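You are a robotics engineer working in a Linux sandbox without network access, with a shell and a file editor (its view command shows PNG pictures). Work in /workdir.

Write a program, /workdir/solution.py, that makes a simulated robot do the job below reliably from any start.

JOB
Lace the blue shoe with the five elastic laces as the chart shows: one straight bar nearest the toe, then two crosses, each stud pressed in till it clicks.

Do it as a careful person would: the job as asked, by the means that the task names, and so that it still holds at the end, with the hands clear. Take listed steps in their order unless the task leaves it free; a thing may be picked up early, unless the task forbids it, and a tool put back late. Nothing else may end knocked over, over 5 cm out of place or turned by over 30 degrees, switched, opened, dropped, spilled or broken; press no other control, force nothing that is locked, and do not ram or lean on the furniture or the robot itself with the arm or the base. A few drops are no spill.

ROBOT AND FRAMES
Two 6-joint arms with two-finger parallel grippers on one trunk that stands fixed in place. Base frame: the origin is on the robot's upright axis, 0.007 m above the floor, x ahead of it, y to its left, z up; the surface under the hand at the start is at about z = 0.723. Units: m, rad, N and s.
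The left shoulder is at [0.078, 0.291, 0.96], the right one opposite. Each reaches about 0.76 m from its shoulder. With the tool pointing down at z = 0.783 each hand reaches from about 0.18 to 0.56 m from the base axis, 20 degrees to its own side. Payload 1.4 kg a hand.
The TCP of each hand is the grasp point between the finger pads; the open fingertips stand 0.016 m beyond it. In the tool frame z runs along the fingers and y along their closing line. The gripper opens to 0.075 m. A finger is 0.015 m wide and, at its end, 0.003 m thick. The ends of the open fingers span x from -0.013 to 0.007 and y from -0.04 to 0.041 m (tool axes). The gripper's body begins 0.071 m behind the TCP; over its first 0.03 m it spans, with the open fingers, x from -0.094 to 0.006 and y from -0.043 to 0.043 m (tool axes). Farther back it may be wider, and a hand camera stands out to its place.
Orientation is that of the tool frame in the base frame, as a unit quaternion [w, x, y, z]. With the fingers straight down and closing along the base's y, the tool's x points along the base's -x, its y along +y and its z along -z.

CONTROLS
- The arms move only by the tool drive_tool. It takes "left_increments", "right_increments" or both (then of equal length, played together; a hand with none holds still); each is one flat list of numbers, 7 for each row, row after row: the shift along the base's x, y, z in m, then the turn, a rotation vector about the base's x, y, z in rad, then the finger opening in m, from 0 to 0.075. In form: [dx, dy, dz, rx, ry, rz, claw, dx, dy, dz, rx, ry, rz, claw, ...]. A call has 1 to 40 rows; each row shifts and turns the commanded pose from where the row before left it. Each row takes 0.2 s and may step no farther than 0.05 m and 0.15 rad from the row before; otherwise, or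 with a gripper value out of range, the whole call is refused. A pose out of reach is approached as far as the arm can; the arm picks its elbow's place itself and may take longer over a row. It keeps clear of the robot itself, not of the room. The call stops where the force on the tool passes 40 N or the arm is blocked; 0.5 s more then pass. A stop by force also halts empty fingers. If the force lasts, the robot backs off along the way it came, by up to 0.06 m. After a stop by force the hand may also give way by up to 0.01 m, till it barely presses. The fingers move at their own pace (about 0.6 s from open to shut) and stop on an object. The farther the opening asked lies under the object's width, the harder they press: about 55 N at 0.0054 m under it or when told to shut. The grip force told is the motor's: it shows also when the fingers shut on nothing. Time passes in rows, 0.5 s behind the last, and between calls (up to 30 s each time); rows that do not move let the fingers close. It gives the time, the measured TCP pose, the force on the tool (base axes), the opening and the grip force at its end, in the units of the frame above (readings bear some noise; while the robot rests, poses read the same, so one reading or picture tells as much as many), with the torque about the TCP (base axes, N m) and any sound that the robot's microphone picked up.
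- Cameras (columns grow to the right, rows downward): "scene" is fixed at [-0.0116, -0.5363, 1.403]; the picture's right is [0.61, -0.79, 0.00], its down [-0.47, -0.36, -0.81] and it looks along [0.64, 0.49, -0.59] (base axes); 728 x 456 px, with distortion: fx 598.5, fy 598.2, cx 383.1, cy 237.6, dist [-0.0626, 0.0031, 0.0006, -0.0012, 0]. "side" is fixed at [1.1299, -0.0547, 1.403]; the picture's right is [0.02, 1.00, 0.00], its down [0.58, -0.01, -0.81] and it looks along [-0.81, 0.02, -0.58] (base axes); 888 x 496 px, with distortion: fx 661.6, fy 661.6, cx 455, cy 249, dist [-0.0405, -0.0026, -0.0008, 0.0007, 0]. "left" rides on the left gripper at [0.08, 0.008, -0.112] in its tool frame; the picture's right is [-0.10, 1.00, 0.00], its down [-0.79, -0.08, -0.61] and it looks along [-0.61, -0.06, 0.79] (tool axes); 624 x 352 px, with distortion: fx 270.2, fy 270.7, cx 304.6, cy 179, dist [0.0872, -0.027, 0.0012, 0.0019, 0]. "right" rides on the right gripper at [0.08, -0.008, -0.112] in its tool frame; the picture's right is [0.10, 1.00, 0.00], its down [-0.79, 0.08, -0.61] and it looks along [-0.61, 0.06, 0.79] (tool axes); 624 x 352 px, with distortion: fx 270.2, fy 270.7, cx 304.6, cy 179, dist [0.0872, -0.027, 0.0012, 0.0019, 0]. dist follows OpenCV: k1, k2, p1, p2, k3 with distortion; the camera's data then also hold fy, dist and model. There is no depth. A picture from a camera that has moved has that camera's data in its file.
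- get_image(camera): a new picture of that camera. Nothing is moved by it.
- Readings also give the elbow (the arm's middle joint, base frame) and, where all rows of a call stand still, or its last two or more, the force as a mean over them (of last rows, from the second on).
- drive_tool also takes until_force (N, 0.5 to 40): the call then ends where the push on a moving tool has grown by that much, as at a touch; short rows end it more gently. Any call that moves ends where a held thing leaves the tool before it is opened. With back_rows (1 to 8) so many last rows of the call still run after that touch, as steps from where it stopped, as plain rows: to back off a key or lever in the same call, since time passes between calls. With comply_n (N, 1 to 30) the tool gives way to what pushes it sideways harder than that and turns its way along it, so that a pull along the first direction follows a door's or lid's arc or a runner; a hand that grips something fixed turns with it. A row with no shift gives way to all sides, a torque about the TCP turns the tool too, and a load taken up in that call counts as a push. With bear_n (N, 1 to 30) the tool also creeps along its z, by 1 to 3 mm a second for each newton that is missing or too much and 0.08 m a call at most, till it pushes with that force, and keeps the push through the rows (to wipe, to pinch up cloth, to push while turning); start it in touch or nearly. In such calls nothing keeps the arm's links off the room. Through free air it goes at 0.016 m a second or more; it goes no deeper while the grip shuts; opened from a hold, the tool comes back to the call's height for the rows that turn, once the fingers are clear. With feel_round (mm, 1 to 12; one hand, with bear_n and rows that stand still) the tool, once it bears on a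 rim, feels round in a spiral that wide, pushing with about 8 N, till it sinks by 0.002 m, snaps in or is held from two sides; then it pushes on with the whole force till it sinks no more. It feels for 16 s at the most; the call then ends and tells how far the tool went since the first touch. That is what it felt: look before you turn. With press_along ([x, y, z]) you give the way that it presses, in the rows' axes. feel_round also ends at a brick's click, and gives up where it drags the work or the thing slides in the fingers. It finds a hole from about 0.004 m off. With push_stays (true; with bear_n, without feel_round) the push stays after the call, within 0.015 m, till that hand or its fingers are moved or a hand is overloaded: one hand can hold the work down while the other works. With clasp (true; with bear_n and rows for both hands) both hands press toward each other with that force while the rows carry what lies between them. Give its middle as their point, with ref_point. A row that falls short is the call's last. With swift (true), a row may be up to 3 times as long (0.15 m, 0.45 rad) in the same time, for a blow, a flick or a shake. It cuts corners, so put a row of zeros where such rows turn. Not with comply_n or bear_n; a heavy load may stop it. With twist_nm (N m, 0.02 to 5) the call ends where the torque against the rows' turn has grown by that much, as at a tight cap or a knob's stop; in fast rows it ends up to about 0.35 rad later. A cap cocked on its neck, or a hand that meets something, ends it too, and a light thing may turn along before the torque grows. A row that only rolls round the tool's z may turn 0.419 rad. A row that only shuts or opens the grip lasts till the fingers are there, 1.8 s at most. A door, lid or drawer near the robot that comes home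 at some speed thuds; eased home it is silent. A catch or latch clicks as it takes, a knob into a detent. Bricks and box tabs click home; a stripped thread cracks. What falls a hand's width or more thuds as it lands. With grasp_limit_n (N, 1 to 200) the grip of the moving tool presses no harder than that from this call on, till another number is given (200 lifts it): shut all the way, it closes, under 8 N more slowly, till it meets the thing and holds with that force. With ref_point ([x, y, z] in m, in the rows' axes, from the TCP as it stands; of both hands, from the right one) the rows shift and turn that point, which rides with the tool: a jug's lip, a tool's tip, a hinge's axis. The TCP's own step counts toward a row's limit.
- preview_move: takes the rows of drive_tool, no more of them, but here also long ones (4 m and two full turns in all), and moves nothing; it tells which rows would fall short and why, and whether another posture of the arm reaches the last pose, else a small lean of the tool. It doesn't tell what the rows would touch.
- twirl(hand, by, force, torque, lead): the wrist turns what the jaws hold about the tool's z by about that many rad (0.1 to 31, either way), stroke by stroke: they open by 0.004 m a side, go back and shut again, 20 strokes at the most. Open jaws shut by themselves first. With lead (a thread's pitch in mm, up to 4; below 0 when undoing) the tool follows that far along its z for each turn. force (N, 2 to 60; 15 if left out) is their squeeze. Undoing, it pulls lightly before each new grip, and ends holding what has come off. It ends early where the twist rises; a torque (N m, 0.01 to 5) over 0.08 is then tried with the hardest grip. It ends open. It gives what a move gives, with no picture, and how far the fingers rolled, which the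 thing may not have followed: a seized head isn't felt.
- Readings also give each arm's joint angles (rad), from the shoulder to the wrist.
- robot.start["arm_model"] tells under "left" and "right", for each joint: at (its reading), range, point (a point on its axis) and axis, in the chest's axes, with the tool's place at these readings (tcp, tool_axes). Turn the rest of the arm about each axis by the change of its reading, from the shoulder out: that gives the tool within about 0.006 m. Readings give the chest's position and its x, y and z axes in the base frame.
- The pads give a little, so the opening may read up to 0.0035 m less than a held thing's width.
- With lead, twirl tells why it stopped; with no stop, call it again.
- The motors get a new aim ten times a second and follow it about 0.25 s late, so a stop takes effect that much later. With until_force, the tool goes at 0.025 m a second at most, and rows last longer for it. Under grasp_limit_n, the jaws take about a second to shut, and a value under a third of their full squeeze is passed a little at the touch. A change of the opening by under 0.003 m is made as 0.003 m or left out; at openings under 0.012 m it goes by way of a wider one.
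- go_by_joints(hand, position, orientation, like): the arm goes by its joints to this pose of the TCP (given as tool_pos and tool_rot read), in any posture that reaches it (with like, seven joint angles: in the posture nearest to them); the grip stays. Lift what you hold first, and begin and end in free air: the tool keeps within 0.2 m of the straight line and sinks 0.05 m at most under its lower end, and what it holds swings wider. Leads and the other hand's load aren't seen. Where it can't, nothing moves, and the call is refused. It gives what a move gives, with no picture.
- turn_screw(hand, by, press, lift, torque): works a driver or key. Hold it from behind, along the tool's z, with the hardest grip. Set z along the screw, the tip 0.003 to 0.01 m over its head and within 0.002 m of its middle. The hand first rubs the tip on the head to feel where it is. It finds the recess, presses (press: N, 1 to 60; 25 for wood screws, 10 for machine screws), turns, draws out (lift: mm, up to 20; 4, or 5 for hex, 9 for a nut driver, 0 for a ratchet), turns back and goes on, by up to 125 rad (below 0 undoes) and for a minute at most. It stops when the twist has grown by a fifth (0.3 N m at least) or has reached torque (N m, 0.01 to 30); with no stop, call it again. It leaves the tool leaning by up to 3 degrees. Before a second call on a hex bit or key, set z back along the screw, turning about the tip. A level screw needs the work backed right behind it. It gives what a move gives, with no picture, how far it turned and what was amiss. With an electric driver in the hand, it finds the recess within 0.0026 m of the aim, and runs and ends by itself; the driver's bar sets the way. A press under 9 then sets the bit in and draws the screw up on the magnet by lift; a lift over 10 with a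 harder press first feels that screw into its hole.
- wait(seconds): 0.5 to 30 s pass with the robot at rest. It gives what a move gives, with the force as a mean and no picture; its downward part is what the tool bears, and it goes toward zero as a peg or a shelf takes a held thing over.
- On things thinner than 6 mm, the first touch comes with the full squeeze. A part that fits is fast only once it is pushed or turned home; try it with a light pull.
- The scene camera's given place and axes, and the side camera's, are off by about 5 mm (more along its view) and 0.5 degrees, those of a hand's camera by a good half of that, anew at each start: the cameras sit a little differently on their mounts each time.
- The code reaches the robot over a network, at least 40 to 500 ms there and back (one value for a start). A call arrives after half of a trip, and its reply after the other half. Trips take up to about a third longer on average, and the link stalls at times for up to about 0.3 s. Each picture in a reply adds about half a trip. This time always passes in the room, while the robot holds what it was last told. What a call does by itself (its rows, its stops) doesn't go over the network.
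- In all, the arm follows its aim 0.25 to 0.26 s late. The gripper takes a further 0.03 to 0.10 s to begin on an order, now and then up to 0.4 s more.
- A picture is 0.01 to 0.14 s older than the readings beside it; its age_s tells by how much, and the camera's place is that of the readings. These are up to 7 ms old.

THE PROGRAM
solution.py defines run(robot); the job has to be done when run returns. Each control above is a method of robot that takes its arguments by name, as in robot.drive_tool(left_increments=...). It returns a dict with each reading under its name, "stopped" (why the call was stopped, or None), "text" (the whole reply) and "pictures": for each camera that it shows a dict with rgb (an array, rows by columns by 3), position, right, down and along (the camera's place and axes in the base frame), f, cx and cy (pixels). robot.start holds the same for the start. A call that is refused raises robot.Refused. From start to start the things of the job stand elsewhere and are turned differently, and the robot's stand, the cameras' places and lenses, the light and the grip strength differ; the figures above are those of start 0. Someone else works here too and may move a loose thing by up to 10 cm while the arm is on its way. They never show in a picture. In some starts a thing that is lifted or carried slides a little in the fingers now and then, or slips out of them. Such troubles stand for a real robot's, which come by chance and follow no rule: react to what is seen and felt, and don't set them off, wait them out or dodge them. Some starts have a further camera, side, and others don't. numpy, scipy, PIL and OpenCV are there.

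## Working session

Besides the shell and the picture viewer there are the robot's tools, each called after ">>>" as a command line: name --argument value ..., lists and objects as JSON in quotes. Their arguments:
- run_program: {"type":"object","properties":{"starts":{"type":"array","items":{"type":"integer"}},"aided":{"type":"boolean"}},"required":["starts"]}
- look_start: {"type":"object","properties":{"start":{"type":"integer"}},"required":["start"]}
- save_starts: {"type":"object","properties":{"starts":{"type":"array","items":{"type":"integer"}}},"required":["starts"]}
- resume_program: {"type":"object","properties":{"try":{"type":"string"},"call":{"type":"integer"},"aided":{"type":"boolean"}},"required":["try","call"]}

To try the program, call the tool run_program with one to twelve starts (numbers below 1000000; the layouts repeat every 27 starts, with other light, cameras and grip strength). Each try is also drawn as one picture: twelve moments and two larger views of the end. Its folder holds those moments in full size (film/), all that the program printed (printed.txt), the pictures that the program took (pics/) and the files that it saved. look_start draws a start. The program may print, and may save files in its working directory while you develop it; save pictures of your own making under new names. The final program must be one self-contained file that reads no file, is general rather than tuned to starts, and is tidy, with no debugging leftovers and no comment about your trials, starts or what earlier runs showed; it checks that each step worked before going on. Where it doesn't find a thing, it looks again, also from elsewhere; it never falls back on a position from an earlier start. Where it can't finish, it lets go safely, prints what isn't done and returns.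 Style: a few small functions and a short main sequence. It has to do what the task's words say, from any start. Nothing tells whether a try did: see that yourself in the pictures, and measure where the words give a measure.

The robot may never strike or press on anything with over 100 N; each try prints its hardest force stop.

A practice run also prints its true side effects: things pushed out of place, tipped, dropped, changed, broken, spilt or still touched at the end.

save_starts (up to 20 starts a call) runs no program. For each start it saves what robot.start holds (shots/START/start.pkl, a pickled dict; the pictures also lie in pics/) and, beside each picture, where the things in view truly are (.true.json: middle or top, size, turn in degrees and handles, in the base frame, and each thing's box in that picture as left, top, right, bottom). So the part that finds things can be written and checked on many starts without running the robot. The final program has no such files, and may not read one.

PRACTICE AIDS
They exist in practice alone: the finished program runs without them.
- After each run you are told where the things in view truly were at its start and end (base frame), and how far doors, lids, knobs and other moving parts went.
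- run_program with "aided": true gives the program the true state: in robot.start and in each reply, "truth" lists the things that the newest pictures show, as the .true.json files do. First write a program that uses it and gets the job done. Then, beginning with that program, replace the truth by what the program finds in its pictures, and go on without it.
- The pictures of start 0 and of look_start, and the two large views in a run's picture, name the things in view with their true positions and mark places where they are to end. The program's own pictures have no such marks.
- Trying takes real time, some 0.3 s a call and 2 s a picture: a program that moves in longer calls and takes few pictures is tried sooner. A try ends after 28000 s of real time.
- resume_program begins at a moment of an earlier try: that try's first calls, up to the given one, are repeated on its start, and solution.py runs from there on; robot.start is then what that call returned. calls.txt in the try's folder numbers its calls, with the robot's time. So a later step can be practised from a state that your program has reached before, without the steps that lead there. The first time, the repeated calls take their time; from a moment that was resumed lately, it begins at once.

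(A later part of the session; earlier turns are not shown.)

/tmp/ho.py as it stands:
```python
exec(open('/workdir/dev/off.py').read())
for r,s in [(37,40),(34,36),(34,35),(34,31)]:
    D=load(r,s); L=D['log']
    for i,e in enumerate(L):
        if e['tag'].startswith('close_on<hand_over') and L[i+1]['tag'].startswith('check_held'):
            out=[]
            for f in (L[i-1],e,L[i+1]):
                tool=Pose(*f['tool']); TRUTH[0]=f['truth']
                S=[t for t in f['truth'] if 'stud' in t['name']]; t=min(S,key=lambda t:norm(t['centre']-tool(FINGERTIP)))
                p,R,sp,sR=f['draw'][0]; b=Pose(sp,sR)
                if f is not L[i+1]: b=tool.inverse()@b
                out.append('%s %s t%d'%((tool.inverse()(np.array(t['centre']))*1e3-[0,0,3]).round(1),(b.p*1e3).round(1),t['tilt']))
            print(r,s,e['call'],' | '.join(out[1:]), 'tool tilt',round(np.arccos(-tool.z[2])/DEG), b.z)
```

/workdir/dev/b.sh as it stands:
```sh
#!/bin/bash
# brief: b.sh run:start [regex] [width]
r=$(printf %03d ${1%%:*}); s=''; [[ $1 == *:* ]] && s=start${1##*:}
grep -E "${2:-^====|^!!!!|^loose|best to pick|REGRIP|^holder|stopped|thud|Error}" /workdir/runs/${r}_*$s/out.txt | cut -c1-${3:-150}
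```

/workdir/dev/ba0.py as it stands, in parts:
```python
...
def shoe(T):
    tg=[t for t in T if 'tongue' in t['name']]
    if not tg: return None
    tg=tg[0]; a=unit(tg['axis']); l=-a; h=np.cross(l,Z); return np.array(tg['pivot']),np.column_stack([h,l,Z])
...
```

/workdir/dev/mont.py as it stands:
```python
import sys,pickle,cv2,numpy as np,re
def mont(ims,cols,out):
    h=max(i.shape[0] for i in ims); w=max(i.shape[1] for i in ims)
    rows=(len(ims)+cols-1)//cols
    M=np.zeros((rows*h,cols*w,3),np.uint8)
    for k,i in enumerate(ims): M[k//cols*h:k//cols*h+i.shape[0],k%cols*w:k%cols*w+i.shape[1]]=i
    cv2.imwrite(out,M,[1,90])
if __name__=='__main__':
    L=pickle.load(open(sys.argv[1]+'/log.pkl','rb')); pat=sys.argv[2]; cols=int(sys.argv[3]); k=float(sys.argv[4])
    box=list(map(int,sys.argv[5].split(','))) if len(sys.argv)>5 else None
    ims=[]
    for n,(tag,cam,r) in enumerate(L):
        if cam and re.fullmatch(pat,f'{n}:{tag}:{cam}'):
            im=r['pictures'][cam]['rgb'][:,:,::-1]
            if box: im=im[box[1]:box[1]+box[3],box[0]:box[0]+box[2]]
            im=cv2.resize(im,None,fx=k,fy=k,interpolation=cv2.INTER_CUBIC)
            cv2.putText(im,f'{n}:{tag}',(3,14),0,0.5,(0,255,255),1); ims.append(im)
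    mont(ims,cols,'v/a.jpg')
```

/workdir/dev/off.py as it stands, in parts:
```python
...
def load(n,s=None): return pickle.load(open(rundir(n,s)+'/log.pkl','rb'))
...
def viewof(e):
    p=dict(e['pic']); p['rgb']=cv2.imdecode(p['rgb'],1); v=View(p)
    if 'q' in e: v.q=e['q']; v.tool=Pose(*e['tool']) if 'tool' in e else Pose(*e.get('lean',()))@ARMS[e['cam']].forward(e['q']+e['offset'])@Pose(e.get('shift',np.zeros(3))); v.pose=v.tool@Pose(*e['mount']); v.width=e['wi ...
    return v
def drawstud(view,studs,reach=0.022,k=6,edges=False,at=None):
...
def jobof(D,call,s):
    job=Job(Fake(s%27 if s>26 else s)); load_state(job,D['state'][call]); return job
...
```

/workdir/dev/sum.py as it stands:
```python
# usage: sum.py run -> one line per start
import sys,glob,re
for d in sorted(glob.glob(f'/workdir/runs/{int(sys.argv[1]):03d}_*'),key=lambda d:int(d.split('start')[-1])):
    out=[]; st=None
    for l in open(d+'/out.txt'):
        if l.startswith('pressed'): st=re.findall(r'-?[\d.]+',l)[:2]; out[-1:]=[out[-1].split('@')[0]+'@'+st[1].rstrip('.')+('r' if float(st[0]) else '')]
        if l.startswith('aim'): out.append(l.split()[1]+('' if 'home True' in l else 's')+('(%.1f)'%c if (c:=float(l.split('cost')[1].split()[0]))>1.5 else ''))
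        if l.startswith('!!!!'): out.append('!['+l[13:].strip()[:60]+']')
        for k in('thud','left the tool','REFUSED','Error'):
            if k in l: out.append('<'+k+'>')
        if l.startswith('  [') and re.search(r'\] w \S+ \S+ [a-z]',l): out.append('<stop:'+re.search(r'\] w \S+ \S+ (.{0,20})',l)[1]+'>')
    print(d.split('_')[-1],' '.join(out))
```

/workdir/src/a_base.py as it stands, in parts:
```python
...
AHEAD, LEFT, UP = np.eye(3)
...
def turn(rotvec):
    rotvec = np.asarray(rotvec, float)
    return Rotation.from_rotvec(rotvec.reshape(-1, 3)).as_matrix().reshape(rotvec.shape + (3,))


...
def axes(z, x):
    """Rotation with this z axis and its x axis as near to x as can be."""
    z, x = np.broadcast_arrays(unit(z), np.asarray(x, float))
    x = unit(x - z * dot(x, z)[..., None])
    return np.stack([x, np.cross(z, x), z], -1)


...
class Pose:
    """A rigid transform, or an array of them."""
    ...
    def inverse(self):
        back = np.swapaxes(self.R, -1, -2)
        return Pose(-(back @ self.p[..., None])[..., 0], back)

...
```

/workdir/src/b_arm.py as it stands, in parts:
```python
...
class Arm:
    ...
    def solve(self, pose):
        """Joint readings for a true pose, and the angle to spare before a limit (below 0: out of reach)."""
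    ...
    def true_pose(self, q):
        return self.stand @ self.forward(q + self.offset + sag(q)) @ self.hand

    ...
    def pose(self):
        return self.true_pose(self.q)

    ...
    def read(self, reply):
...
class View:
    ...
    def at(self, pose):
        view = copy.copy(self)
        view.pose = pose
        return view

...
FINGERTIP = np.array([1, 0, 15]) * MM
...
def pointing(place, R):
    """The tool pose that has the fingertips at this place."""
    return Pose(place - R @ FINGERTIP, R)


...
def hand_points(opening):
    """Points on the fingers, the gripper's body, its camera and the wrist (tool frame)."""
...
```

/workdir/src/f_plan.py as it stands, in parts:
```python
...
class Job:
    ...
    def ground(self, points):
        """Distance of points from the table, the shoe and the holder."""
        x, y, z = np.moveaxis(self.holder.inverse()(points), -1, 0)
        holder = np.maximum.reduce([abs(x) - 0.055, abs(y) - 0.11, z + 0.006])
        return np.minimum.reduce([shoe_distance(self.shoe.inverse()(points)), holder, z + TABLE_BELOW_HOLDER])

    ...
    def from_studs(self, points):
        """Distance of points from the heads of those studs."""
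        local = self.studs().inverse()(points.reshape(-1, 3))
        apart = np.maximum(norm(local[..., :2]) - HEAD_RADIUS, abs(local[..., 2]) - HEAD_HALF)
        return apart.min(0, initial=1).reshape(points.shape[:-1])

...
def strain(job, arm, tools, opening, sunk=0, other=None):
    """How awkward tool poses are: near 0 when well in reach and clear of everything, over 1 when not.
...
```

>>> run_program --starts '[40,33,34,37]' --aided true

```text
start 40: the program ran to its end; ended at 1343 s after 609 calls; force stops 0; side effects: blue shoe tipped; blue shoe is still touched; picture: runs/041_start40/film.png
truly, at the start (base frame, m): orange elastic lace middle [0.676, 0.137, 0.752]; lace stud middle [0.646, 0.145, 0.752], turned -106.0 degrees; lace stud middle [0.706, 0.128, 0.752], turned 74.0 degrees; orange elastic lace middle [0.665, 0.097, 0.752]; lace stud middle [0.635, 0.105, 0.752], turned -106.0 degrees; lace stud middle [0.694, 0.088, 0.752], turned 74.0 degrees; orange elastic lace middle [0.653, 0.056, 0.752]; lace stud middle [0.623, 0.065, 0.752], turned -106.0 degrees; lace stud middle [0.683, 0.048, 0.752], turned 74.0 degrees; orange elastic lace middle [0.641, 0.016, 0.752]; lace stud middle [0.612, 0.024, 0.752], turned -106.0 degrees; lace stud middle [0.671, 0.007, 0.752], turned 74.0 degrees; orange elastic lace middle [0.63, -0.025, 0.752]; lace stud middle [0.6, -0.016, 0.752], turned -106.0 degrees; lace stud middle [0.659, -0.033, 0.752], turned 74.0 degrees; blue shoe tongue middle [0.519, -0.367, 0.836], turned to -6.5 degrees (shut -43.0, open 0.0)
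truly, at the end (base frame, m): orange elastic lace middle [0.473, -0.304, 0.817]; lace stud middle [0.47, -0.302, 0.838], turned 21.0 degrees; lace stud middle [0.471, -0.3, 0.793], turned -160.0 degrees; orange elastic lace middle [0.495, -0.293, 0.816]; lace stud middle [0.486, -0.295, 0.839], turned 18.0 degrees; lace stud middle [0.502, -0.285, 0.794], turned -147.0 degrees; orange elastic lace middle [0.507, -0.285, 0.807]; lace stud middle [0.528, -0.281, 0.812], turned -89.0 degrees; lace stud middle [0.487, -0.293, 0.794], turned -163.0 degrees; orange elastic lace middle [0.516, -0.287, 0.807]; lace stud middle [0.49, -0.299, 0.812], turned 121.0 degrees; lace stud middle [0.536, -0.278, 0.794], turned -123.0 degrees; orange elastic lace middle [0.63, -0.025, 0.752]; lace stud middle [0.6, -0.016, 0.752], turned -106.0 degrees; lace stud middle [0.66, -0.033, 0.752], turned 74.0 degrees; blue running shoe middle [0.522, -0.321, 0.816], turned 176.0 degrees
truly, parts that move: blue shoe tongue turns from -43 (shut) to 0 (open) degrees: -6.5 at the start, -10.1 to -6.4 on the way, -6.9 at the end
Taking a new grip: something is in the way of the right hand.
Trying again: the shoe cannot be made out.
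Trying again: there is no room to look.
Trying again: there is no room to look.
Trying again: there is no room to look.
Trying again: there is no room to look.
_TROUBLES', 5): raise RuntimeError('enough')
                                                       ^^^^^^^^^^^^^^^^^^^^^^^^^^^^
RuntimeError: enough

start 33: the program ran to its end; ended at 1599 s after 719 calls; force stops 0; side effects: elastic a is still touched; picture: runs/041_start33/film.png
truly, at the start (base frame, m): orange elastic lace middle [0.601, 0.125, 0.753]; lace stud middle [0.57, 0.128, 0.753], turned -96.0 degrees; lace stud middle [0.632, 0.122, 0.753], turned 84.0 degrees; orange elastic lace middle [0.597, 0.083, 0.753]; lace stud middle [0.566, 0.087, 0.753], turned -96.0 degrees; lace stud middle [0.628, 0.08, 0.753], turned 84.0 degrees; orange elastic lace middle [0.593, 0.042, 0.753]; lace stud middle [0.562, 0.045, 0.753], turned -96.0 degrees; lace stud middle [0.623, 0.039, 0.753], turned 84.0 degrees; orange elastic lace middle [0.588, 0.0, 0.753]; lace stud middle [0.558, 0.003, 0.753], turned -96.0 degrees; lace stud middle [0.619, -0.003, 0.753], turned 84.0 degrees; orange elastic lace middle [0.584, -0.042, 0.753]; lace stud middle [0.554, -0.039, 0.753], turned -96.0 degrees; lace stud middle [0.615, -0.045, 0.753], turned 84.0 degrees; blue shoe tongue middle [0.562, -0.316, 0.837], turned to -6.5 degrees (shut -43.0, open 0.0)
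truly, at the end (base frame, m): orange elastic lace middle [0.514, -0.319, 0.828]; lace stud middle [0.514, -0.297, 0.831], turned -176.0 degrees; lace stud middle [0.517, -0.342, 0.831], turned 1.0 degrees; orange elastic lace middle [0.541, -0.317, 0.842]; lace stud middle [0.529, -0.296, 0.839], turned -149.0 degrees; lace stud middle [0.548, -0.34, 0.848], turned 23.0 degrees; orange elastic lace middle [0.538, -0.318, 0.841]; lace stud middle [0.544, -0.294, 0.848], turned 163.0 degrees; lace stud middle [0.532, -0.341, 0.839], turned -20.0 degrees; orange elastic lace middle [0.567, -0.318, 0.858]; lace stud middle [0.561, -0.294, 0.855], turned -154.0 degrees; lace stud middle [0.581, -0.34, 0.858], turned 24.0 degrees; orange elastic lace middle [0.566, -0.311, 0.855]; lace stud middle [0.565, -0.282, 0.846], turned 173.0 degrees; lace stud middle [0.564, -0.339, 0.855], turned -17.0 degrees; blue shoe tongue middle [0.563, -0.316, 0.837], turned to -6.4 degrees (shut -43.0, open 0.0)
truly, parts that move: blue shoe tongue turns from -43 (shut) to 0 (open) degrees: -6.5 at the start, -6.6 to -6.3 on the way, -6.4 at the end
Trying again: something is in the way of the right hand.
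Trying again: something is in the way of the right hand.
Trying again: something is in the way of the right hand.
Trying again: something is in the way of the right hand.
Trying again: something is in the way of the right hand.
Trying again: something is in the way of the right hand.
_TROUBLES', 5): raise RuntimeError('enough')
                                                       ^^^^^^^^^^^^^^^^^^^^^^^^^^^^
RuntimeError: enough

start 34: the program ran to its end; ended at 630 s after 308 calls; force stops 0; side effects: elastic a is still touched; picture: runs/041_start34/film.png
truly, at the start (base frame, m): orange elastic lace middle [0.601, 0.067, 0.744]; lace stud middle [0.57, 0.071, 0.744], turned -98.0 degrees; lace stud middle [0.631, 0.062, 0.744], turned 82.0 degrees; orange elastic lace middle [0.595, 0.025, 0.744]; lace stud middle [0.564, 0.029, 0.744], turned -98.0 degrees; lace stud middle [0.625, 0.02, 0.744], turned 82.0 degrees; orange elastic lace middle [0.589, -0.017, 0.744]; lace stud middle [0.558, -0.012, 0.744], turned -98.0 degrees; lace stud middle [0.619, -0.021, 0.744], turned 82.0 degrees; orange elastic lace middle [0.583, -0.058, 0.744]; lace stud middle [0.552, -0.054, 0.744], turned -98.0 degrees; lace stud middle [0.613, -0.063, 0.744], turned 82.0 degrees; orange elastic lace middle [0.576, -0.1, 0.744]; lace stud middle [0.546, -0.095, 0.744], turned -98.0 degrees; lace stud middle [0.607, -0.104, 0.744], turned 82.0 degrees; blue shoe tongue middle [0.471, -0.345, 0.828], turned to -6.5 degrees (shut -43.0, open 0.0)
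truly, at the end (base frame, m): orange elastic lace middle [0.42, -0.337, 0.821]; lace stud middle [0.421, -0.359, 0.822], turned -24.0 degrees; lace stud middle [0.43, -0.315, 0.822], turned 167.0 degrees; orange elastic lace middle [0.452, -0.341, 0.833]; lace stud middle [0.437, -0.362, 0.83], turned -39.0 degrees; lace stud middle [0.46, -0.32, 0.839], turned 142.0 degrees; orange elastic lace middle [0.474, 0.243, 0.927]; lace stud middle [0.474, 0.255, 0.949], turned 178.0 degrees; lace stud middle [0.475, 0.243, 0.897], turned -6.0 degrees; orange elastic lace middle [0.582, -0.058, 0.744]; lace stud middle [0.552, -0.054, 0.744], turned -98.0 degrees; lace stud middle [0.613, -0.063, 0.744], turned 82.0 degrees; orange elastic lace middle [0.576, -0.1, 0.744]; lace stud middle [0.546, -0.095, 0.744], turned -98.0 degrees; lace stud middle [0.607, -0.104, 0.744], turned 82.0 degrees; lace holder middle [0.588, -0.016, 0.734], turned -98.0 degrees
truly, parts that move: blue shoe tongue turns from -43 (shut) to 0 (open) degrees: -6.5 at the start, -6.5 to -6.5 on the way, -6.5 at the end
Trying again: the right hand holds no stud.
Trying again: the right hand holds no stud.
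Trying again: there is no room for the right hand to get there.
Trying again: there is no room for the right hand to get there.
Trying again: there is no room for the right hand to get there.
Trying again: there is no room for the right hand to get there.
_TROUBLES', 5): raise RuntimeError('enough')
                                                       ^^^^^^^^^^^^^^^^^^^^^^^^^^^^
RuntimeError: enough

start 37: the program ran to its end; ended at 726 s after 314 calls; force stops 0; side effects: blue shoe tipped; blue shoe is still touched; picture: runs/041_start37/film.png
truly, at the start (base frame, m): orange elastic lace middle [0.578, 0.19, 0.743]; lace stud middle [0.548, 0.185, 0.743], turned -81.0 degrees; lace stud middle [0.609, 0.195, 0.743], turned 99.0 degrees; orange elastic lace middle [0.585, 0.148, 0.743]; lace stud middle [0.554, 0.143, 0.743], turned -81.0 degrees; lace stud middle [0.615, 0.153, 0.743], turned 99.0 degrees; orange elastic lace middle [0.592, 0.107, 0.743]; lace stud middle [0.561, 0.102, 0.743], turned -81.0 degrees; lace stud middle [0.622, 0.112, 0.743], turned 99.0 degrees; orange elastic lace middle [0.598, 0.065, 0.743]; lace stud middle [0.568, 0.061, 0.743], turned -81.0 degrees; lace stud middle [0.629, 0.07, 0.743], turned 99.0 degrees; orange elastic lace middle [0.605, 0.024, 0.743]; lace stud middle [0.574, 0.019, 0.743], turned -81.0 degrees; lace stud middle [0.636, 0.029, 0.743], turned 99.0 degrees; blue shoe tongue middle [0.514, -0.325, 0.827], turned to -6.5 degrees (shut -43.0, open 0.0)
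truly, at the end (base frame, m): orange elastic lace middle [0.395, 0.008, 0.739]; lace stud middle [0.415, 0.008, 0.732], turned -140.0 degrees; lace stud middle [0.382, 0.002, 0.732], turned -56.0 degrees; orange elastic lace middle [0.585, 0.148, 0.743]; lace stud middle [0.554, 0.143, 0.743], turned -81.0 degrees; lace stud middle [0.615, 0.153, 0.743], turned 99.0 degrees; orange elastic lace middle [0.592, 0.107, 0.743]; lace stud middle [0.561, 0.102, 0.743], turned -81.0 degrees; lace stud middle [0.622, 0.112, 0.743], turned 99.0 degrees; orange elastic lace middle [0.598, 0.065, 0.743]; lace stud middle [0.568, 0.061, 0.743], turned -81.0 degrees; lace stud middle [0.629, 0.07, 0.743], turned 99.0 degrees; orange elastic lace middle [0.605, 0.024, 0.743]; lace stud middle [0.574, 0.019, 0.743], turned -81.0 degrees; lace stud middle [0.636, 0.029, 0.743], turned 99.0 degrees; blue shoe tongue middle [0.514, -0.41, 0.849], turned to -7.2 degrees (shut -43.0, open 0.0)
truly, parts that move: blue shoe tongue turns from -43 (shut) to 0 (open) degrees: -6.5 at the start, -7.5 to -6.5 on the way, -7.2 at the end
Taking a new grip: something is in the way of the right hand.
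Trying again: the shoe cannot be made out.
Trying again: the right hand holds no stud.
Trying again: the right hand holds no stud.
Taking a new grip: something is in the way of the right hand.
Trying again: there is no room to look.
_TROUBLES', 5): raise RuntimeError('enough')
                                                       ^^^^^^^^^^^^^^^^^^^^^^^^^^^^
RuntimeError: enough
```

```bash
cd /workdir; python dev/sum.py 41; python dev/pr.py 41
```

```text
start33 0@16 5@24 2@24 6s(1.5) 6 6@24 1@24 7s 7@24 4@24 8@24 3@24 ![something is in the way of the right hand settle<close_on<ta] ![something is in the way of the right hand settle<close_on<ta] ![something is in the way of the right hand settle<close_on<ta] ![something is in the way of the right hand settle<close_on<ta] ![something is in the way of the right hand settle<close_on<ta] ![something is in the way of the right hand settle<close_on<ta] <Error> <Error>
start34 5@24 0@24 7@24 1@24 ![the right hand holds no stud check_held<close_on<hand_over<a] ![the right hand holds no stud check_held<close_on<hand_over<a] ![there is no room for the right hand to get there best_of<tra] ![there is no room for the right hand to get there best_of<tra] ![there is no room for the right hand to get there best_of<tra] ![there is no room for the right hand to get there best_of<tra] <Error> <Error>
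start37 0 0 ![something is in the way of the right hand settle<enter<inser] ![the shoe cannot be made out check_shoe<seat<advance<lace] ![the right hand holds no stud check_held<close_on<hand_over<a] ![the right hand holds no stud check_held<close_on<hand_over<a] 0 ![something is in the way of the right hand settle<enter<inser] ![there is no room to look best_of<peek<check_shoe<seat<advanc] <Error> <Error>
start40 5@24 0@24 7@24 1@24 6@24 2s(2.4) 2 2@16 9@24 3s(2.1) ![something is in the way of the right hand settle<enter<inser] ![the shoe cannot be made out check_shoe<seat<advance<lace] ![there is no room to look best_of<peek<find_loose<take_from_s] ![there is no room to look best_of<peek<find_loose<take_from_s] ![there is no room to look best_of<peek<find_loose<take_from_s] ![there is no room to look best_of<peek<find_loose<take_from_s] <Error> <Error>
33 e0* d(0 0 0) th0 z15 sc0.4 E(0 0 -0.4) T(-1 0 1) SNAP |0 0 4
33 e5* d(0 0 0) th-29 z16 sc0.4 E(0 -1 1.5) T(0 2 1) |-1 1 1 SNAP |-1 3 5
33 e2* d(-1 0 0) th0 z15 sc0.4 E(0 0 -1.2) T(-1 1 0) |1 0 2 SNAP |1 0 5
33 e6 d(0 0 0) th-50 z16 sc0.4 E(-1 1 1.7) T(-1 -1 2)
33 e6 d(-2 -1 1) th-4 z16 sc0.4 E(-3 2 -0.4) E(-2 2 -0.6) E(-2 2 -0.8) T(0 0 1)
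33 e6* d(-3 0 0) th-4 z16 sc0.4 E(-1 1 -0.4) T(0 0 1) |-1 1 1 SNAP |0 1 5 shoe(-4 2)
33 e1* d(0 0 0) th-6 z15 sc0.4 E(0 -1 -0.8) T(0 1 1) |0 -1 1 SNAP |0 -1 6
33 e7 d(0 0 0) th-55 z17 sc0.5 E(0 -1 1.6) T(0 -2 1)
33 e7* d(-2 0 -1) th-5 z16 sc0.4 E(0 1 -0.6) T(0 0 1) |0 0 2 SNAP |1 1 4 shoe(-2 0)
33 e4 d(0 0 0) th-5 z15 sc0.4 E(-1 0 -1.6) T(-1 1 -1) |1 -1 4 SNAP |2 -2 7
33 e8 d(0 0 0) th-34 z16 sc0.5 E(0 0 1.2) T(-1 0 1) |0 1 2 SNAP |-1 4 6
33 e3* d(-1 0 0) th0 z15 sc0.4 E(0 -1 -1.6) E(0 -1 -0.5) T(-1 1 1) |0 0 2 SNAP |0 -1 6
34 e5* d(0 0 0) th0 z15 sc0.4 E(0 0 -0.3) T(0 -1 0) |0 0 1 SNAP |0 0 4
34 e0* d(0 0 0) th-19 z17 sc0.4 E(-1 0 2.1) T(0 -1 1) |0 0 1 SNAP |1 -1 4
34 e7* d(0 1 0) th4 z15 sc0.3 E(0 0 -0.6) T(1 0 0) |0 0 2 SNAP |1 0 4
34 e1* d(0 0 0) th-9 z16 sc0.4 E(0 1 1.2) T(0 0 -1) |0 0 0 SNAP |0 0 4
37 e0* d(0 0 0) th-1 z16 sc0.3 E(0 -2 -0.3) E(0 -4 -0.9) E(-1 -4 -0.9) T(0 -1 1)
37 e0 d(0 0 0) th-1 z16 sc0.3
37 e0 d(0 0 0) th5 z16 sc0.3
40 e5* d(0 0 0) th3 z16 sc0.3 E(0 0 0.1) T(0 -1 0) |0 1 2 SNAP |1 1 6
40 e0* d(0 0 0) th-29 z16 sc0.5 E(0 1 2.6) T(-1 -1 0) |-1 -1 1 SNAP |0 -3 5
40 e7* d(0 0 0) th3 z16 sc0.3 E(-1 0 0.8) T(-1 1 0) |1 -1 2 SNAP |2 -1 6
40 e1 d(0 0 0) th-24 z16 sc0.5 E(0 1 3.0) T(-1 0 0) |0 0 1 SNAP |0 -2 5
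40 e6* d(0 0 0) th-1 z16 sc0.3 E(1 0 0.9) T(0 1 0) |-1 0 2 SNAP |0 1 6
40 e2* d(0 0 -1) th-74 z14 sc0.5 E(-2 3 1.5) E(0 1 1.8) T(5 3 2)
40 e2* d(0 0 0) th-5 z16 sc0.3 E(0 -2 1.9) E(0 -2 1.8) E(0 -5 0.2) T(-1 -1 0)
40 e2* d(-4 0 -1) th-5 z16 sc0.3 E(0 -2 1.0) E(0 -2 0.9) T(-1 -1 0) SNAP |0 0 5 shoe(-5 -2)
40 e9* d(0 0 0) th-5 z16 sc0.3 E(-1 0 0.2) T(0 2 0) |0 0 3 SNAP |0 1 7
40 e3 d(0 0 0) th45 z16 sc0.3
```

```bash
cd /workdir && awk '/^lay/{n++} n==1' runs/041_start37/out.txt | head -62 | sed -E 's/ +/ /g; s/^(settle \[[^]]*\]).*/\1/' | cut -c1-150
```

```text
lay [0.11 0.2 0.3 0.4 0.5 ]
 best for the right hand to get there 0.034
 [90] r t=223.8 lag [ -8 25 -26 22 15 -15] F [-6.8, 1.2, -3.6] w 0.01 52.8 
 [91] r t=226.3 lag [ 11 14 20 -18 10 -14] F [1.1, -1.2, 2.4] w 0.01 53.2 
 best for the right hand to get there 0.001
 [92] r t=230.7 lag [-10 -30 18 -24 -16 -14] F [6.9, -0.6, -0.5] w 0.01 52.1 
held [ 3.17 -0. 15.89] [ 0.02 -0. 1. ] 0.276 moved 0.0
 ERR true-believed [-5.39 -0.72 -1.5 ] tilt 26 vs 27
aim 0 [0, 6] [0.27 0.39 0.19] cost 0.037 home True turn [0. 0. 0.]
 PEG true [ 1.61 3.01 -8.85] mine [ 0.83 1.67 -11.5 ] tilt 26 of 27 yaw 4.0 of -85 shoe [ 460. -327. 806.] w 0.01
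 [94] r t=232.9 lag [ 14 20 16 -24 20 15] F [0.5, -1.7, 4.0] w 0.01 53.7 
settle [2.4 0.41 0.74]
 [95] r t=234.6 lag [ 14 -31 -19 -28 21 14] F [-1.4, -1.1, -2.9] w 0.01 52.9 
settle [ 1.5 0.91 -0.06]
 [96] r t=236.3 lag [ 13 -17 -10 -31 19 9] F [-1.6, -0.9, -0.6] w 0.01 52.7 
settle [1.91 0.68 0.32]
 [97] r t=238.0 lag [ 7 -31 -10 -33 11 14] F [2.1, -1.6, -3.2] w 0.01 52.7 
settle [ 1.41 0.76 -0.26]
 [98] r t=240.8 lag [ 13 38 -15 -59 8 4] F [-10.2, -0.1, 5.2] w 0.01 52.8 
entered [ 0.12 -2.25 -0.35]
 [99] r t=242.7 lag [ -9 -38 18 -27 -15 -12] F [7.9, -0.2, -2.6] w 0.01 53.3 
settle [ 1.52 -0.1 1.76]
 [100] r t=244.3 lag [ 11 -39 14 -8 15 14] F [7.5, -2.5, -2.8] w 0.01 53.3 
settle [1.48 0.45 1.98]
 [101] r t=246.1 lag [-11 -40 -19 10 -14 9] F [0.7, 1.0, -5.7] w 0.01 52.8 
settle [2.58 1.74 0.78]
 [102] r t=247.8 lag [ -8 -42 -8 -36 -5 14] F [5.5, 0.3, -3.8] w 0.01 53.1 
settle [2.27 0.81 0.5 ]
 [103] r t=249.5 lag [ 14 -40 8 -24 22 7] F [6.3, -1.5, -2.8] w 0.01 52.9 
settle [2.7 1.07 0.9 ]
 [104] r t=251.2 lag [ 15 -21 -24 14 23 7] F [-2.2, 1.0, -5.4] w 0.01 53.2 
settle [2.91 1.25 0.86]
 [105] r t=252.9 lag [ 14 -40 -24 -30 18 7] F [0.4, -1.0, -4.6] w 0.01 53.4 
settle [2.32 0.55 0.15]
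 [106] r t=255.8 lag [ 19 40 -21 -63 8 10] F [-10.9, -0.6, 5.0] w 0.01 52.9 
entered [-0.15 -3.8 -0.9 ]
 [107] r t=257.5 lag [ 7 -47 16 -35 -20 -13] F [5.8, -1.5, -1.3] w 0.01 52.9 
settle [2.61 0.05 1.31]
 [108] r t=259.2 lag [ 7 -38 9 -29 -15 -7] F [6.6, -1.9, -2.4] w 0.01 53.3 
settle [ 1.1 1.16 -0.81]
 [109] r t=260.9 lag [ 8 18 -31 -24 17 -6] F [-7.3, 1.2, -1.2] w 0.01 52.8 
settle [3.95 0.66 1.76]
 [110] r t=262.6 lag [ 8 -43 -21 0 -16 -6] F [0.7, -0.5, -5.8] w 0.01 53.2 
settle [ 2.02 0.49 -0.6 ]
 [111] r t=264.2 lag [ 13 -43 11 -35 -7 -7] F [7.4, -1.7, -3.4] w 0.01 52.7 
settle [2.37 1.65 0.29]
 [112] r t=266.0 lag [ 8 -42 5 -32 14 -6] F [4.2, -1.3, -3.8] w 0.01 52.5 
settle [ 2.15 -0.06 -0.28]
 [113] r t=268.9 lag [ 18 38 -21 -65 -20 14] F [-10.4, -0.8, 6.4] w 0.01 52.6 
entered [-0.64 -3.95 -0.94]
 PEG true [ 0.33 -0.88 1.4 ] mine [-0.25 -3.68 -0.97] tilt 25 of 27 yaw 3.0 of -85 shoe [ 458. -328. 806.] w 0.01
 [114] r t=271.6 lag [-11 -41 -4 11 -5 -10] F [5.0, 1.4, -5.5] w 0.01 53.5 
 best for the right hand to get there 0.001
 [115] r t=273.5 lag [ 14 20 11 -36 11 14] F [-1.2, -2.3, 3.0] w 0.01 52.7 
held [ 3.17 -0. 15.89] [ 0.02 -0. 1. ] 0.293 moved 0.0
 ERR true-believed [-5.18 -1.67 -2.18] tilt 26 vs 26
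aim 0 [] [0. 0. 0.] cost 0.037 home True turn [0. 0. 0.]
 PEG true [0.34 0.46 0.94] mine [ -0.07 -0.69 -11.11] tilt 26 of 27 yaw 4.0 of -85 shoe [ 456. -329. 815.] w 0.01
 [117] r t=275.7 lag [ 14 35 15 -53 -22 7] F [-1.1, -0.7, 8.3] w 0.01 52.9 
settle [ 0.72 -0.07 -5.71]
 [118] r t=277.4 lag [ 15 41 16 -51 -24 7] F [-2.4, -2.5, 7.2] w 0.01 53.4 
settle [ 0.79 0.15 -5.35]
```

```bash
cd /workdir && awk '/^aim 9/{n++} n==1' runs/041_start40/out.txt | awk '/^loose/{m=1} m' | head -70 | sed -E 's/ +/ /g; s/^(settle \[[^]]*\]).*/\1/' | cut -c1-150
```

```text
loose [ 48.29 -30.05 34.48] [ 0.97 -0.18 0.17] [0.17 0.98 0.09] 0.932
 ERR true-believed [0.93 1.15 0.61] tilt 100 vs 100
 best to take hold of the stud 2.415
grasp [ 0.68 0. 15.57] [-0.71 0. 0.71] [0.35 0.87 0.35]
 best for the right hand to get there 0.001
 [452] r t=994.1 lag [ -9 18 12 -21 -17 -10] F [0.9, 1.2, 4.6] w 0.02 0.2 
 [453] r t=996.3 lag [ 13 24 -20 -30 19 14] F [-5.8, 1.2, 2.9] w 0.02 0.1 
settle [ 1.91 -3.04 -1.08]
 [454] r t=997.9 lag [ 11 12 -13 -27 -17 7] F [-4.7, 0.7, 1.4] w 0.02 0.1 
settle [-1.81 0.49 0.69]
refind [ 0. -0.49 -0.08] 0.815
 [456] r t=999.9 lag [ 9 23 -20 -14 20 11] F [-5.5, 1.0, 4.0] w 0.02 0.3 
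settle [-0.24 0.74 0.15]
refind [-0.25 -0.5 -0.06] 0.741
 [458] r t=1001.7 lag [ 13 27 -19 20 25 12] F [-5.5, 1.9, 3.4] w 0.02 0.8 
settle [-1.93 0.45 -0.82]
 [459] r t=1003.3 lag [ 12 25 -16 20 24 6] F [-3.9, 1.2, 3.2] w 0.02 0.3 
settle [-1.56 0.39 0.38]
 [460] r t=1005.0 lag [ 9 14 18 21 24 6] F [0.8, -0.3, 2.6] w 0.02 0.6 
settle [-2.62 -0.42 -0.1 ]
 [461] r t=1006.5 lag [11 12 18 22 14 6] F [1.4, -1.3, 2.9] w 0.02 0.2 
settle [-1.2 1.18 0.23]
 [462] r t=1008.2 lag [ 8 13 17 23 24 6] F [1.7, -0.7, 2.0] w 0.02 0.6 
settle [-0.87 0. -0.3 ]
 [463] r t=1010.0 lag [ 6 12 9 15 21 3] F [1.2, -0.4, 3.4] w 0.011 55.9 
held [ 2.45 -0. 16.39] [-0.71 -0. 0.71] 0.313 moved 1.0
 ERR true-believed [-3.24 2.99 -2.17] tilt 104 vs 100
 [465] r t=1012.2 lag [-14 -41 -23 8 -17 -14] F [3.6, 1.6, -9.3] w 0.011 56.0 
==== STATE 465 seated [5, 0, 7, 1, 6, 2, 9]
 best for the right hand to get there 0.324
 [466] r t=1019.0 lag [ -9 41 -30 -46 -22 24] F [-12.2, 8.3, 2.4] w 0.011 55.9 ['heard: pop']
held [ 1.94 0. 16.07] [-0.71 -0. 0.71] 0.336 moved -0.6
 ERR true-believed [-1.46 1.52 -3.33] tilt 13 vs 11
aim 3 [] [0. 0. 0.] cost 2.074 home False turn [ -8.38 -31.26 29.21]
 PEG true [15.48 -7.21 9.6 ] mine [ 3.22 2.26 -19.82] tilt 13 of 38 yaw -36.0 of -116 shoe [ 452. -387. 832.] w 0.011
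 [468] r t=1021.2 lag [ 9 -23 17 -66 8 30] F [7.5, -7.3, 2.9] w 0.011 55.7 
settle [12.84 -0.82 -5.39]
 [469] r t=1023.2 lag [-11 45 2 -65 54 30] F [-6.2, 4.5, 5.7] w 0.011 56.2 
settle [12.27 -1.5 -4.66]
 [470] r t=1025.2 lag [-12 45 -20 -76 57 32] F [-10.2, 6.7, 4.4] w 0.011 55.8 
settle [11.82 -1.57 -4.87]
 [471] r t=1027.2 lag [-11 48 8 -71 74 22] F [-1.6, 1.3, 7.3] w 0.011 56.0 
settle [12.38 -1.92 -3.72]
 [472] r t=1029.3 lag [ -6 50 -22 -76 64 3] F [-12.6, 8.4, 5.3] w 0.011 56.1 
settle [11.62 -2.5 -4.66]
 [473] r t=1031.3 lag [ -5 51 -11 -77 65 32] F [-7.6, 5.2, 7.0] w 0.011 56.4 
settle [11.52 -2.26 -4.67]
 [474] r t=1033.3 lag [ -5 48 -5 -83 66 31] F [-10.9, 8.6, 5.5] w 0.011 55.3 
settle [11.39 -2.2 -4.8 ]
 [475] r t=1035.3 lag [ -6 48 11 -77 76 22] F [1.9, -1.7, 7.6] w 0.011 56.1 
settle [12.21 -1.82 -3.59]
!!!! TROUBLE something is in the way of the right hand settle<enter<insert<seat
 TRUE [0.505, -0.385, 0.874] yaw -38.0 tilt 11
 [476] r t=1036.6 lag [ -6 47 7 -76 68 21] F [-0.8, 0.3, 5.6] w 0.015 0.2 
 [478] r t=1040.0 lag [ 9 -36 10 17 -23 8] F [8.4, -7.5, -1.0] w 0.015 0.0 
 best to look 0.084
 best for the right hand to get there 0.495
 [479] r t=1045.8 lag [ 12 -42 24 -21 19 -17] F [10.4, -1.3, 0.8] w 0.075 0.1 
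refind [-2.49 1.02 0.11] -0.002
refind [-0.25 2.44 0.56] 0.039
refind [-4.95 -1.17 0.41] 0.266
refind [-1.98 0.92 0.47] 0.461
refind [-3.47 -0.3 0.41] 0.758
refind [-0. -1.25 0.07] 0.688
refind [-1.24 0.05 -0.15] 0.102
refind [-2.73 3.25 0.34] 0.316
refind [ 2.48 -3.51 -0.09] 0.216
refind [-2.98 -1.3 -0.03] 0.653
refind [-1.74 -0.28 0.14] 0.613
refind [-0. -0.75 -0.08] 0.79
```

```bash
cd /workdir && sed -i 's/^for r,s in .*/for r,s in eval(sys.argv[1]):/; s/, b.z)$/, gname(b))/' /tmp/ho.py && cp /tmp/ho.py dev/ho.py && python dev/ho.py "[(41,40),(41,33),(41,34),(41,37)]"; python - <<'E'
exec(open('/workdir/dev/off.py').read())
ims=[]
for s,lo,hi in [(34,230,300),(37,75,90)]:
  for e in load(41,s)['log']:
    if lo<e['call']<hi and e['cam']=='right' and ('close_on<hand_over' in e['tag'] or 'check_held<close_on' in e['tag']):
        v=viewof(e); p,R,sp,sR=e['draw'][0]; im=drawstud(v.at(Pose(p,R)),[Pose(sp,sR)],0.03); cv2.putText(im,f"{s}:{e['call']}",(3,14),0,0.45,(0,255,255),1); ims.append(cv2.resize(im,(240,240)))
mont(ims,7,'v/a.jpg')
E
```

```text
41 40 83 [-3.7  1.8 14.6] [-3.3  3.7 16.4] t96 | [-0.3 -2.4 17.9] [ 2.9  0.  16.1] t102 tool tilt 99 phi -105 th 4
41 40 174 [-4.  -1.3 16.9] [-3.3  0.  18. ] t95 | [-0.5 -1.9 16.3] [ 2.5  0.  16.1] t102 tool tilt 99 phi -105 th 3
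41 40 272 [-2.8 -2.6 17.4] [-2.2 -0.4 17.4] t96 | [ 0.6 -3.3 15.9] [ 2.3  0.  15.5] t103 tool tilt 101 phi -105 th -2
41 40 415 [ 0.3 -0.  19.5] [ 0.3 -1.3 19.3] t96 | [ 0.2  1.5 16.7] [ 0.6 -0.  15.5] t100 tool tilt 102 phi 90 th -5
41 33 81 [ 1.9 -1.5 17.7] [ 3.  -1.2 20.3] t96 | [-0.2 -0.5 14.4] [ 1.1 -0.  15.1] t101 tool tilt 102 phi 90 th 0
41 33 168 [ 2.1 -4.2 17.6] [ 3.9 -3.4 19.1] t96 | [ 0.9 -0.4 14.6] [ 2.3 -0.  15.1] t106 tool tilt 104 phi 90 th 0
41 33 314 [ 2.9 -3.9 16.5] [ 2.9 -2.9 18.8] t95 | [ 0.3 -0.8 14.4] [ 2.  -0.  15.4] t102 tool tilt 103 phi 105 th -6
41 33 431 [ 1.7 -3.2 17.3] [ 3.7 -2.7 19.1] t95 | [-1.8  0.2 14.8] [ 0.7 -0.  15. ] t103 tool tilt 102 phi 90 th -5
41 33 517 [ 0.6 -3.9 17.9] [ 2.  -2.8 19.7] t96 | [-1.1 -0.7 14.4] [ 1.  -0.  14.7] t104 tool tilt 103 phi 90 th 0
41 34 78 [-9.4  0.9 17.3] [-1.8  1.8 17.2] t96 | [-5.2 -1.4 16.3] [ 1.9  0.  15.3] t103 tool tilt 103 phi -90 th 0
41 34 170 [-9.8  3.  19.3] [-1.2  3.6 18.8] t96 | [-7.5 -0.9 14.8] [ 1.3  0.  14.6] t102 tool tilt 102 phi -90 th 5
41 34 255 [-6.1  4.9 23.4] [ 3.6  3.5 20.2] t96 | [ 0.8  3.5 14.4] [ 0.1  0.  15. ] t9 tool tilt 27 phi -180 th -30
41 34 277 [-6.2  2.2 22.9] [ 4.6  2.  17.3] t98 | [-0.   3.4 14.3] [ 0.1  0.  15. ] t9 tool tilt 27 phi -180 th -30
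41 37 82 [ 4.2  5.  19.8] [ 7.2 -3.2 19.8] t96 | [-0.3  8.  18.6] [ 3.2 -0.  15.9] t101 tool tilt 102 phi 105 th -1
41 37 234 [ 2.5  9.7 22.9] [ 4.9 -0.8 19. ] t134 | [ 6.7  0.9 13.8] [ 3.2  0.  13.5] t7 tool tilt 82 phi -105 th -90
41 37 258 [ 3.1  8.7 19.6] [ 5.  -1.4 17.8] t132 | [ 5.6  1.6 13.3] [ 3.2  0.  13.5] t5 tool tilt 83 phi -105 th -90
41 37 279 [ 3.7  9.1 18.4] [ 5.1 -0.9 18.4] t131 | [ 0.7  9.5 20.2] [ 4.  -0.  15.9] t106 tool tilt 101 phi 90 th 5
```

View /workdir/v/a.jpg

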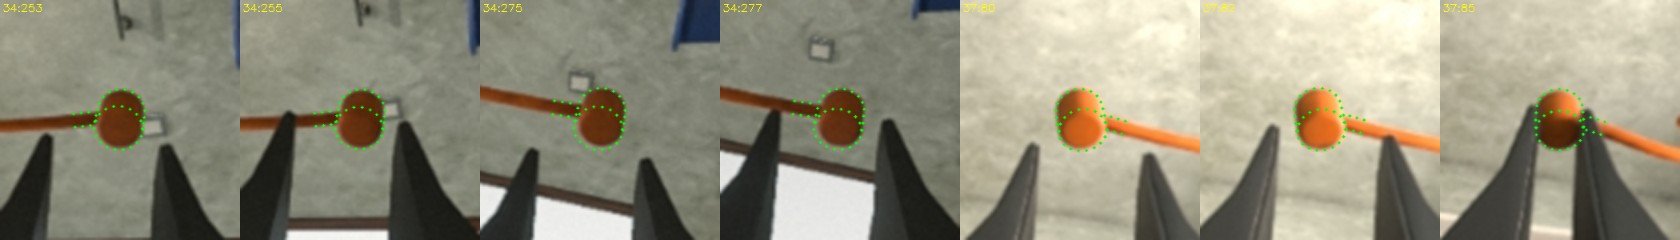

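```bash
cd /workdir && awk '/\[280\]/,0' runs/041_start34/out.txt | sed -E 's/ +/ /g; s/^(settle \[[^]]*\]).*/\1/' | cut -c1-140 | head -24; echo ......; awk '/^aim 3/{n++} n==1' runs/041_start33/out.txt | awk '/^loose/{m=1} m' | head -34 | sed -E 's/ +/ /g; s/^(settle \[[^]]*\]).*/\1/' | cut -c1-120; dev/b.sh 41:33 "^loose|^grasp|best to take" | tail -16 | sed -E 's/ +/ /g'
```

```text
 [280] r t=594.6 lag [ -5 16 -11 12 -9 5] F [-4.6, -2.6, 2.5] w 0.0 39.5 
!!!! TROUBLE the right hand holds no stud check_held<close_on<hand_over<advance<lace
 [283] r t=597.6 lag [ -5 16 -11 12 -9 6] F [-3.5, -2.9, 2.1] w 0.006 0.0 
 [285] r t=601.0 lag [-10 32 -22 16 -16 11] F [-7.0, -3.6, 5.1] w 0.006 0.1 
 best for the right hand to get there 61391.816
==== STATE 285 seated [5, 0, 7, 1]
 best to take hold of the stud 0.171
meeting 1.262 [0.15 0.98 0.1 ]
 best for the left hand to get there 0.01
 [286] l t=603.2 lag [-13 16 -20 7 -24 -12] F [-5.8, -0.6, -2.0] w 0.01 50.8 
held [ 0.12 0. 14.96] [0.5 0. 0.87] 0.372 moved 0.0
 ERR true-believed [-1.63 3.4 -0.23] tilt 9 vs 9
 best to look 0.214
 best for the right hand to get there 77652.508
!!!! TROUBLE there is no room for the right hand to get there best_of<travel<find_dangling<hand_over<advance<lace
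 [290] r t=607.1 lag [-10 28 -20 16 -15 11] F [-7.6, -5.6, 4.7] w 0.05 0.0 
 [292] r t=610.4 lag [-10 30 -19 18 -14 9] F [-8.7, -5.8, 5.9] w 0.05 0.1 
 best for the right hand to get there 85499.255
==== STATE 292 seated [5, 0, 7, 1]
 best to take hold of the stud 0.171
meeting 1.492 [0.15 0.98 0.1 ]
 best for the left hand to get there 0.01
 [293] l t=612.7 lag [ -8 15 -15 7 -25 12] F [-6.7, -1.4, -3.8] w 0.01 51.0 
held [ 0.12 0. 14.96] [0.5 0. 0.87] 0.325 moved 0.0
......
loose [62.86 35.42 32.79] [-0.4 -0.39 -0.83] [-0.08 -0.89 0.45] 1.035
 ERR true-believed [-0.8 -1.3 -0.25] tilt 39 vs 34
 best to take hold of the stud 1.912
grasp [ 2.87 0. 17.71] [0.64 0. 0.77] [ 0.2 -0.97 -0.17]
 best for the right hand to get there 0.006
 [555] r t=1247.9 lag [ 11 -36 10 -13 -11 -14] F [9.2, 1.4, 0.2] w 0.02 0.1 
 [556] r t=1250.1 lag [-12 36 -29 -15 19 -17] F [-13.0, -1.9, -1.4] w 0.02 0.1 
settle [ 1.82 0.47 -0.98]
refind [-0.25 0. -0. ] 1.033
 [558] r t=1252.3 lag [-17 38 -8 -48 19 -20] F [-14.9, -1.5, 1.4] w 0.02 0.1 
settle [ 1.49 0.66 -7.72]
 [559] r t=1254.2 lag [-18 43 25 -51 19 -20] F [-3.9, 1.8, 5.8] w 0.02 0.1 
settle [ 1.7 0.46 -7.73]
 [560] r t=1256.0 lag [-18 47 27 -52 20 -22] F [-2.4, 3.3, 7.7] w 0.02 0.1 
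settle [ 1.84 0.62 -7.37]
 [561] r t=1257.9 lag [-18 48 32 -54 20 -23] F [-6.6, 2.1, 6.6] w 0.02 0.1 
settle [ 1.72 0.61 -7.27]
 [562] r t=1259.8 lag [-18 50 34 -56 21 -24] F [-4.3, 2.1, 7.3] w 0.02 0.1 
settle [ 2.02 0.72 -7.24]
 [563] r t=1261.6 lag [-18 50 36 -57 21 -25] F [-7.3, 3.0, 8.5] w 0.02 0.1 
settle [ 2.06 0.58 -7.09]
 [564] r t=1263.5 lag [-18 53 33 -55 22 -25] F [-2.0, 3.0, 8.2] w 0.02 0.0 
settle [ 2.22 0.64 -7.06]
 [565] r t=1265.4 lag [-22 53 27 -53 16 -18] F [-2.2, 3.2, 9.1] w 0.02 0.0 
settle [ 3.3 1.75 -6.35]
!!!! TROUBLE something is in the way of the right hand settle<close_on<take_loose<take_from_shoe<advance<lace
 [567] l t=1267.4 lag [-5 2 1 -2 1 2] F [-0.3, 0.2, 0.3] w 0.03 0.1 
 [569] l t=1270.9 lag [ 6 -23 -21 15 -3 -2] F [-0.6, -0.5, -4.2] w 0.03 0.0 
 best for the left hand to get there 0.001
 [570] l t=1273.1 lag [ 10 17 14 -14 -14 -13] F [0.9, 0.4, 3.2] w 0.03 0.0 
 [573] r t=1276.0 lag [-22 53 27 -53 15 -12] F [-1.7, 3.6, 8.3] w 0.02 0.0 
 [575] r t=1279.6 lag [ 9 -41 23 8 16 10] F [12.5, 1.7, 0.2] w 0.02 0.0 
 best for the right hand to get there 0.006
 [576] r t=1284.5 lag [ -8 -18 17 -13 -14 15] F [4.9, 1.5, 2.5] w 0.02 0.1 
grasp [ 2.87 0. 17.71] [0.64 0. 0.77] [ 0.2 -0.97 -0.17]
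loose [62.84 34.75 32.56] [-0.5 -0.31 -0.81] [ 0.08 -0.95 0.31] 0.983
 best to take hold of the stud 2.822
grasp [ 3.24 0. 17.49] [0.71 0. 0.71] [-0. -1. 0.]
loose [62.83 34.33 32.63] [-0.45 -0.35 -0.82] [-0.03 -0.92 0.4 ] 0.996
 best to take hold of the stud 2.422
grasp [ 3.24 0. 17.49] [0.71 0. 0.71] [ 0.18 -0.97 -0.18]
loose [62.96 33.87 32.57] [-0.44 -0.34 -0.84] [-0.03 -0.92 0.39] 0.997
 best to take hold of the stud 2.402
grasp [ 2.87 0. 17.71] [0.64 0. 0.77] [ 0.2 -0.97 -0.17]
loose [62.88 33.95 32.8 ] [-0.43 -0.35 -0.83] [-0.05 -0.91 0.41] 1.009
 best to take hold of the stud 2.262
grasp [ 2.87 0. 17.71] [0.64 0. 0.77] [ 0.2 -0.97 -0.17]
loose [62.92 33.36 32.72] [-0.44 -0.28 -0.85] [-0. -0.95 0.31] 1.015
 best to take hold of the stud 3.085
grasp [ 2.87 0. 17.71] [0.64 0. 0.77] [ 0.2 -0.97 -0.17]
```

```bash
cd /workdir && python - <<'E'
exec(open('/workdir/dev/off.py').read())
D=load(41,33); ims=[]
for e in D['log']:
    if 540<e['call']<560 and e.get('draw'):
        v=viewof(e); p,R,sp,sR=e['draw'][-1]; im=drawstud(v.at(Pose(p,R)),[Pose(sp,sR)],0.045); cv2.putText(im,f"{e['call']}",(3,14),0,0.45,(0,255,255),1); ims.append(im)
mont(ims,6,'v/a.jpg')
st=[c for c in D['state'] if c!='shoe' and c<556][-1]; job=jobof(D,st,33); arm=job.right
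for m in D['mov']:
    if m['call'] in (558,562):
        tool=arm.true_pose(m['q']); sh=hand_points(0.02); pts=tool(sh); g=job.ground(pts); f=job.from_studs(pts)
        print(m['call'],'tool z',tool.z@job.shoe.R,'x',tool.x@job.shoe.R,'tip',job.shoe.inverse()(tool(FINGERTIP))*1e3)
        for k in np.argsort(g)[:3]: print('  ground',sh[k]*1e3,g[k]*1e3,job.shoe.inverse()(pts[k])*1e3)
        for k in np.argsort(f)[:3]: print('  studs',sh[k]*1e3,f[k]*1e3,job.shoe.inverse()(pts[k])*1e3)
D=load(41,34); job=jobof(D,285,34); arm=job.right; arm.width=0.006; job.left.width=0.01
out = turn(UP * 0.15 * arm.sign) @ AHEAD; goal=Pose(arm.base + 0.29 * out - 0.02 * UP, axes(0.45 * out - UP, -out)); q=arm.solve(goal)[0]
t=np.linspace(0,1,9)[:,None]; R = arm.true_pose(arm.q + (q - arm.q) * t).R
start, shift = arm.pose(FINGERTIP), goal(FINGERTIP) - arm.pose(FINGERTIP)
path,sp=arm.solve(pointing(start+shift*t,R)); print(np.c_[path,sp]); print(arm.low,arm.high)
print(strain(job,arm,arm.true_pose(path.clip(arm.low+.04,arm.high-.04)),0.006), strain(job,arm,arm.true_pose(arm.q + (q - arm.q) * t),0.006))
E
```

```text
558 tool z [ 0.26 -0.3  -0.92] x [-0.95 -0.24 -0.2 ] tip [57.64 40.26 46.36]
  ground [  7.  -12.7  16. ] 12.527200463802526 [54.21 26.81 48.71]
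  ground [  4.25 -12.7   16.  ] 12.579623055721662 [56.83 27.46 49.25]
  ground [  1.5 -12.7  16. ] 12.785732944425602 [59.45 28.11 49.79]
  studs [  4.25 -12.7   16.  ] 1.463802670844532 [56.83 27.46 49.25]
  studs [  7.  -12.7  16. ] 1.6788558832206693 [54.21 26.81 48.71]
  studs [  4.25 -10.    16.  ] 2.1192492433197145 [56.4  29.95 48.31]
562 tool z [ 0.26 -0.3  -0.92] x [-0.95 -0.24 -0.19] tip [57.25 40.04 45.79]
  ground [  4.25 -12.7   16.  ] 12.114925568845951 [56.46 27.24 48.69]
  ground [  7.  -12.7  16. ] 12.126942157409111 [53.85 26.58 48.15]
  ground [  1.5 -12.7  16. ] 12.326913822788528 [59.08 27.9  49.22]
  studs [  4.25 -12.7   16.  ] 1.0466612869662597 [56.46 27.24 48.69]
  studs [  7.  -12.7  16. ] 1.2619300835271787 [53.85 26.58 48.15]
  studs [  4.25 -10.    16.  ] 1.7026055714939583 [56.03 29.73 47.74]
[[ 0.7   1.39  1.21 -1.31  0.73 -1.34  0.23]
 [ 0.68  1.04  1.77 -1.33  0.89 -1.19  0.21]
 [ 0.66  0.74  2.12 -1.2   1.04 -1.01  0.33]
 [ 0.63  0.46  2.32 -0.95  1.17 -0.82  0.59]
 [ 0.58  0.2   2.4  -0.59  1.28 -0.62  0.62]
 [ 0.51  0.01  2.39 -0.2   1.36 -0.43  0.64]
 [ 0.4  -0.1   2.31  0.18  1.42 -0.27  0.64]
 [ 0.27 -0.12  2.21  0.5   1.46 -0.14  0.65]
 [ 0.12 -0.07  2.09  0.77  1.51 -0.05  0.65]]
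[-2.58 -1.54  0.03 -1.54  0.03 -2.06] [3.02 2.06 3.05 1.54 3.11 2.06]
[0.11 0.13 0.04 0.   0.   0.   0.   0.   0.  ] [   0.1  3774.99    0.01    0.01    0.      0.      0.      0.      0.  ]
```

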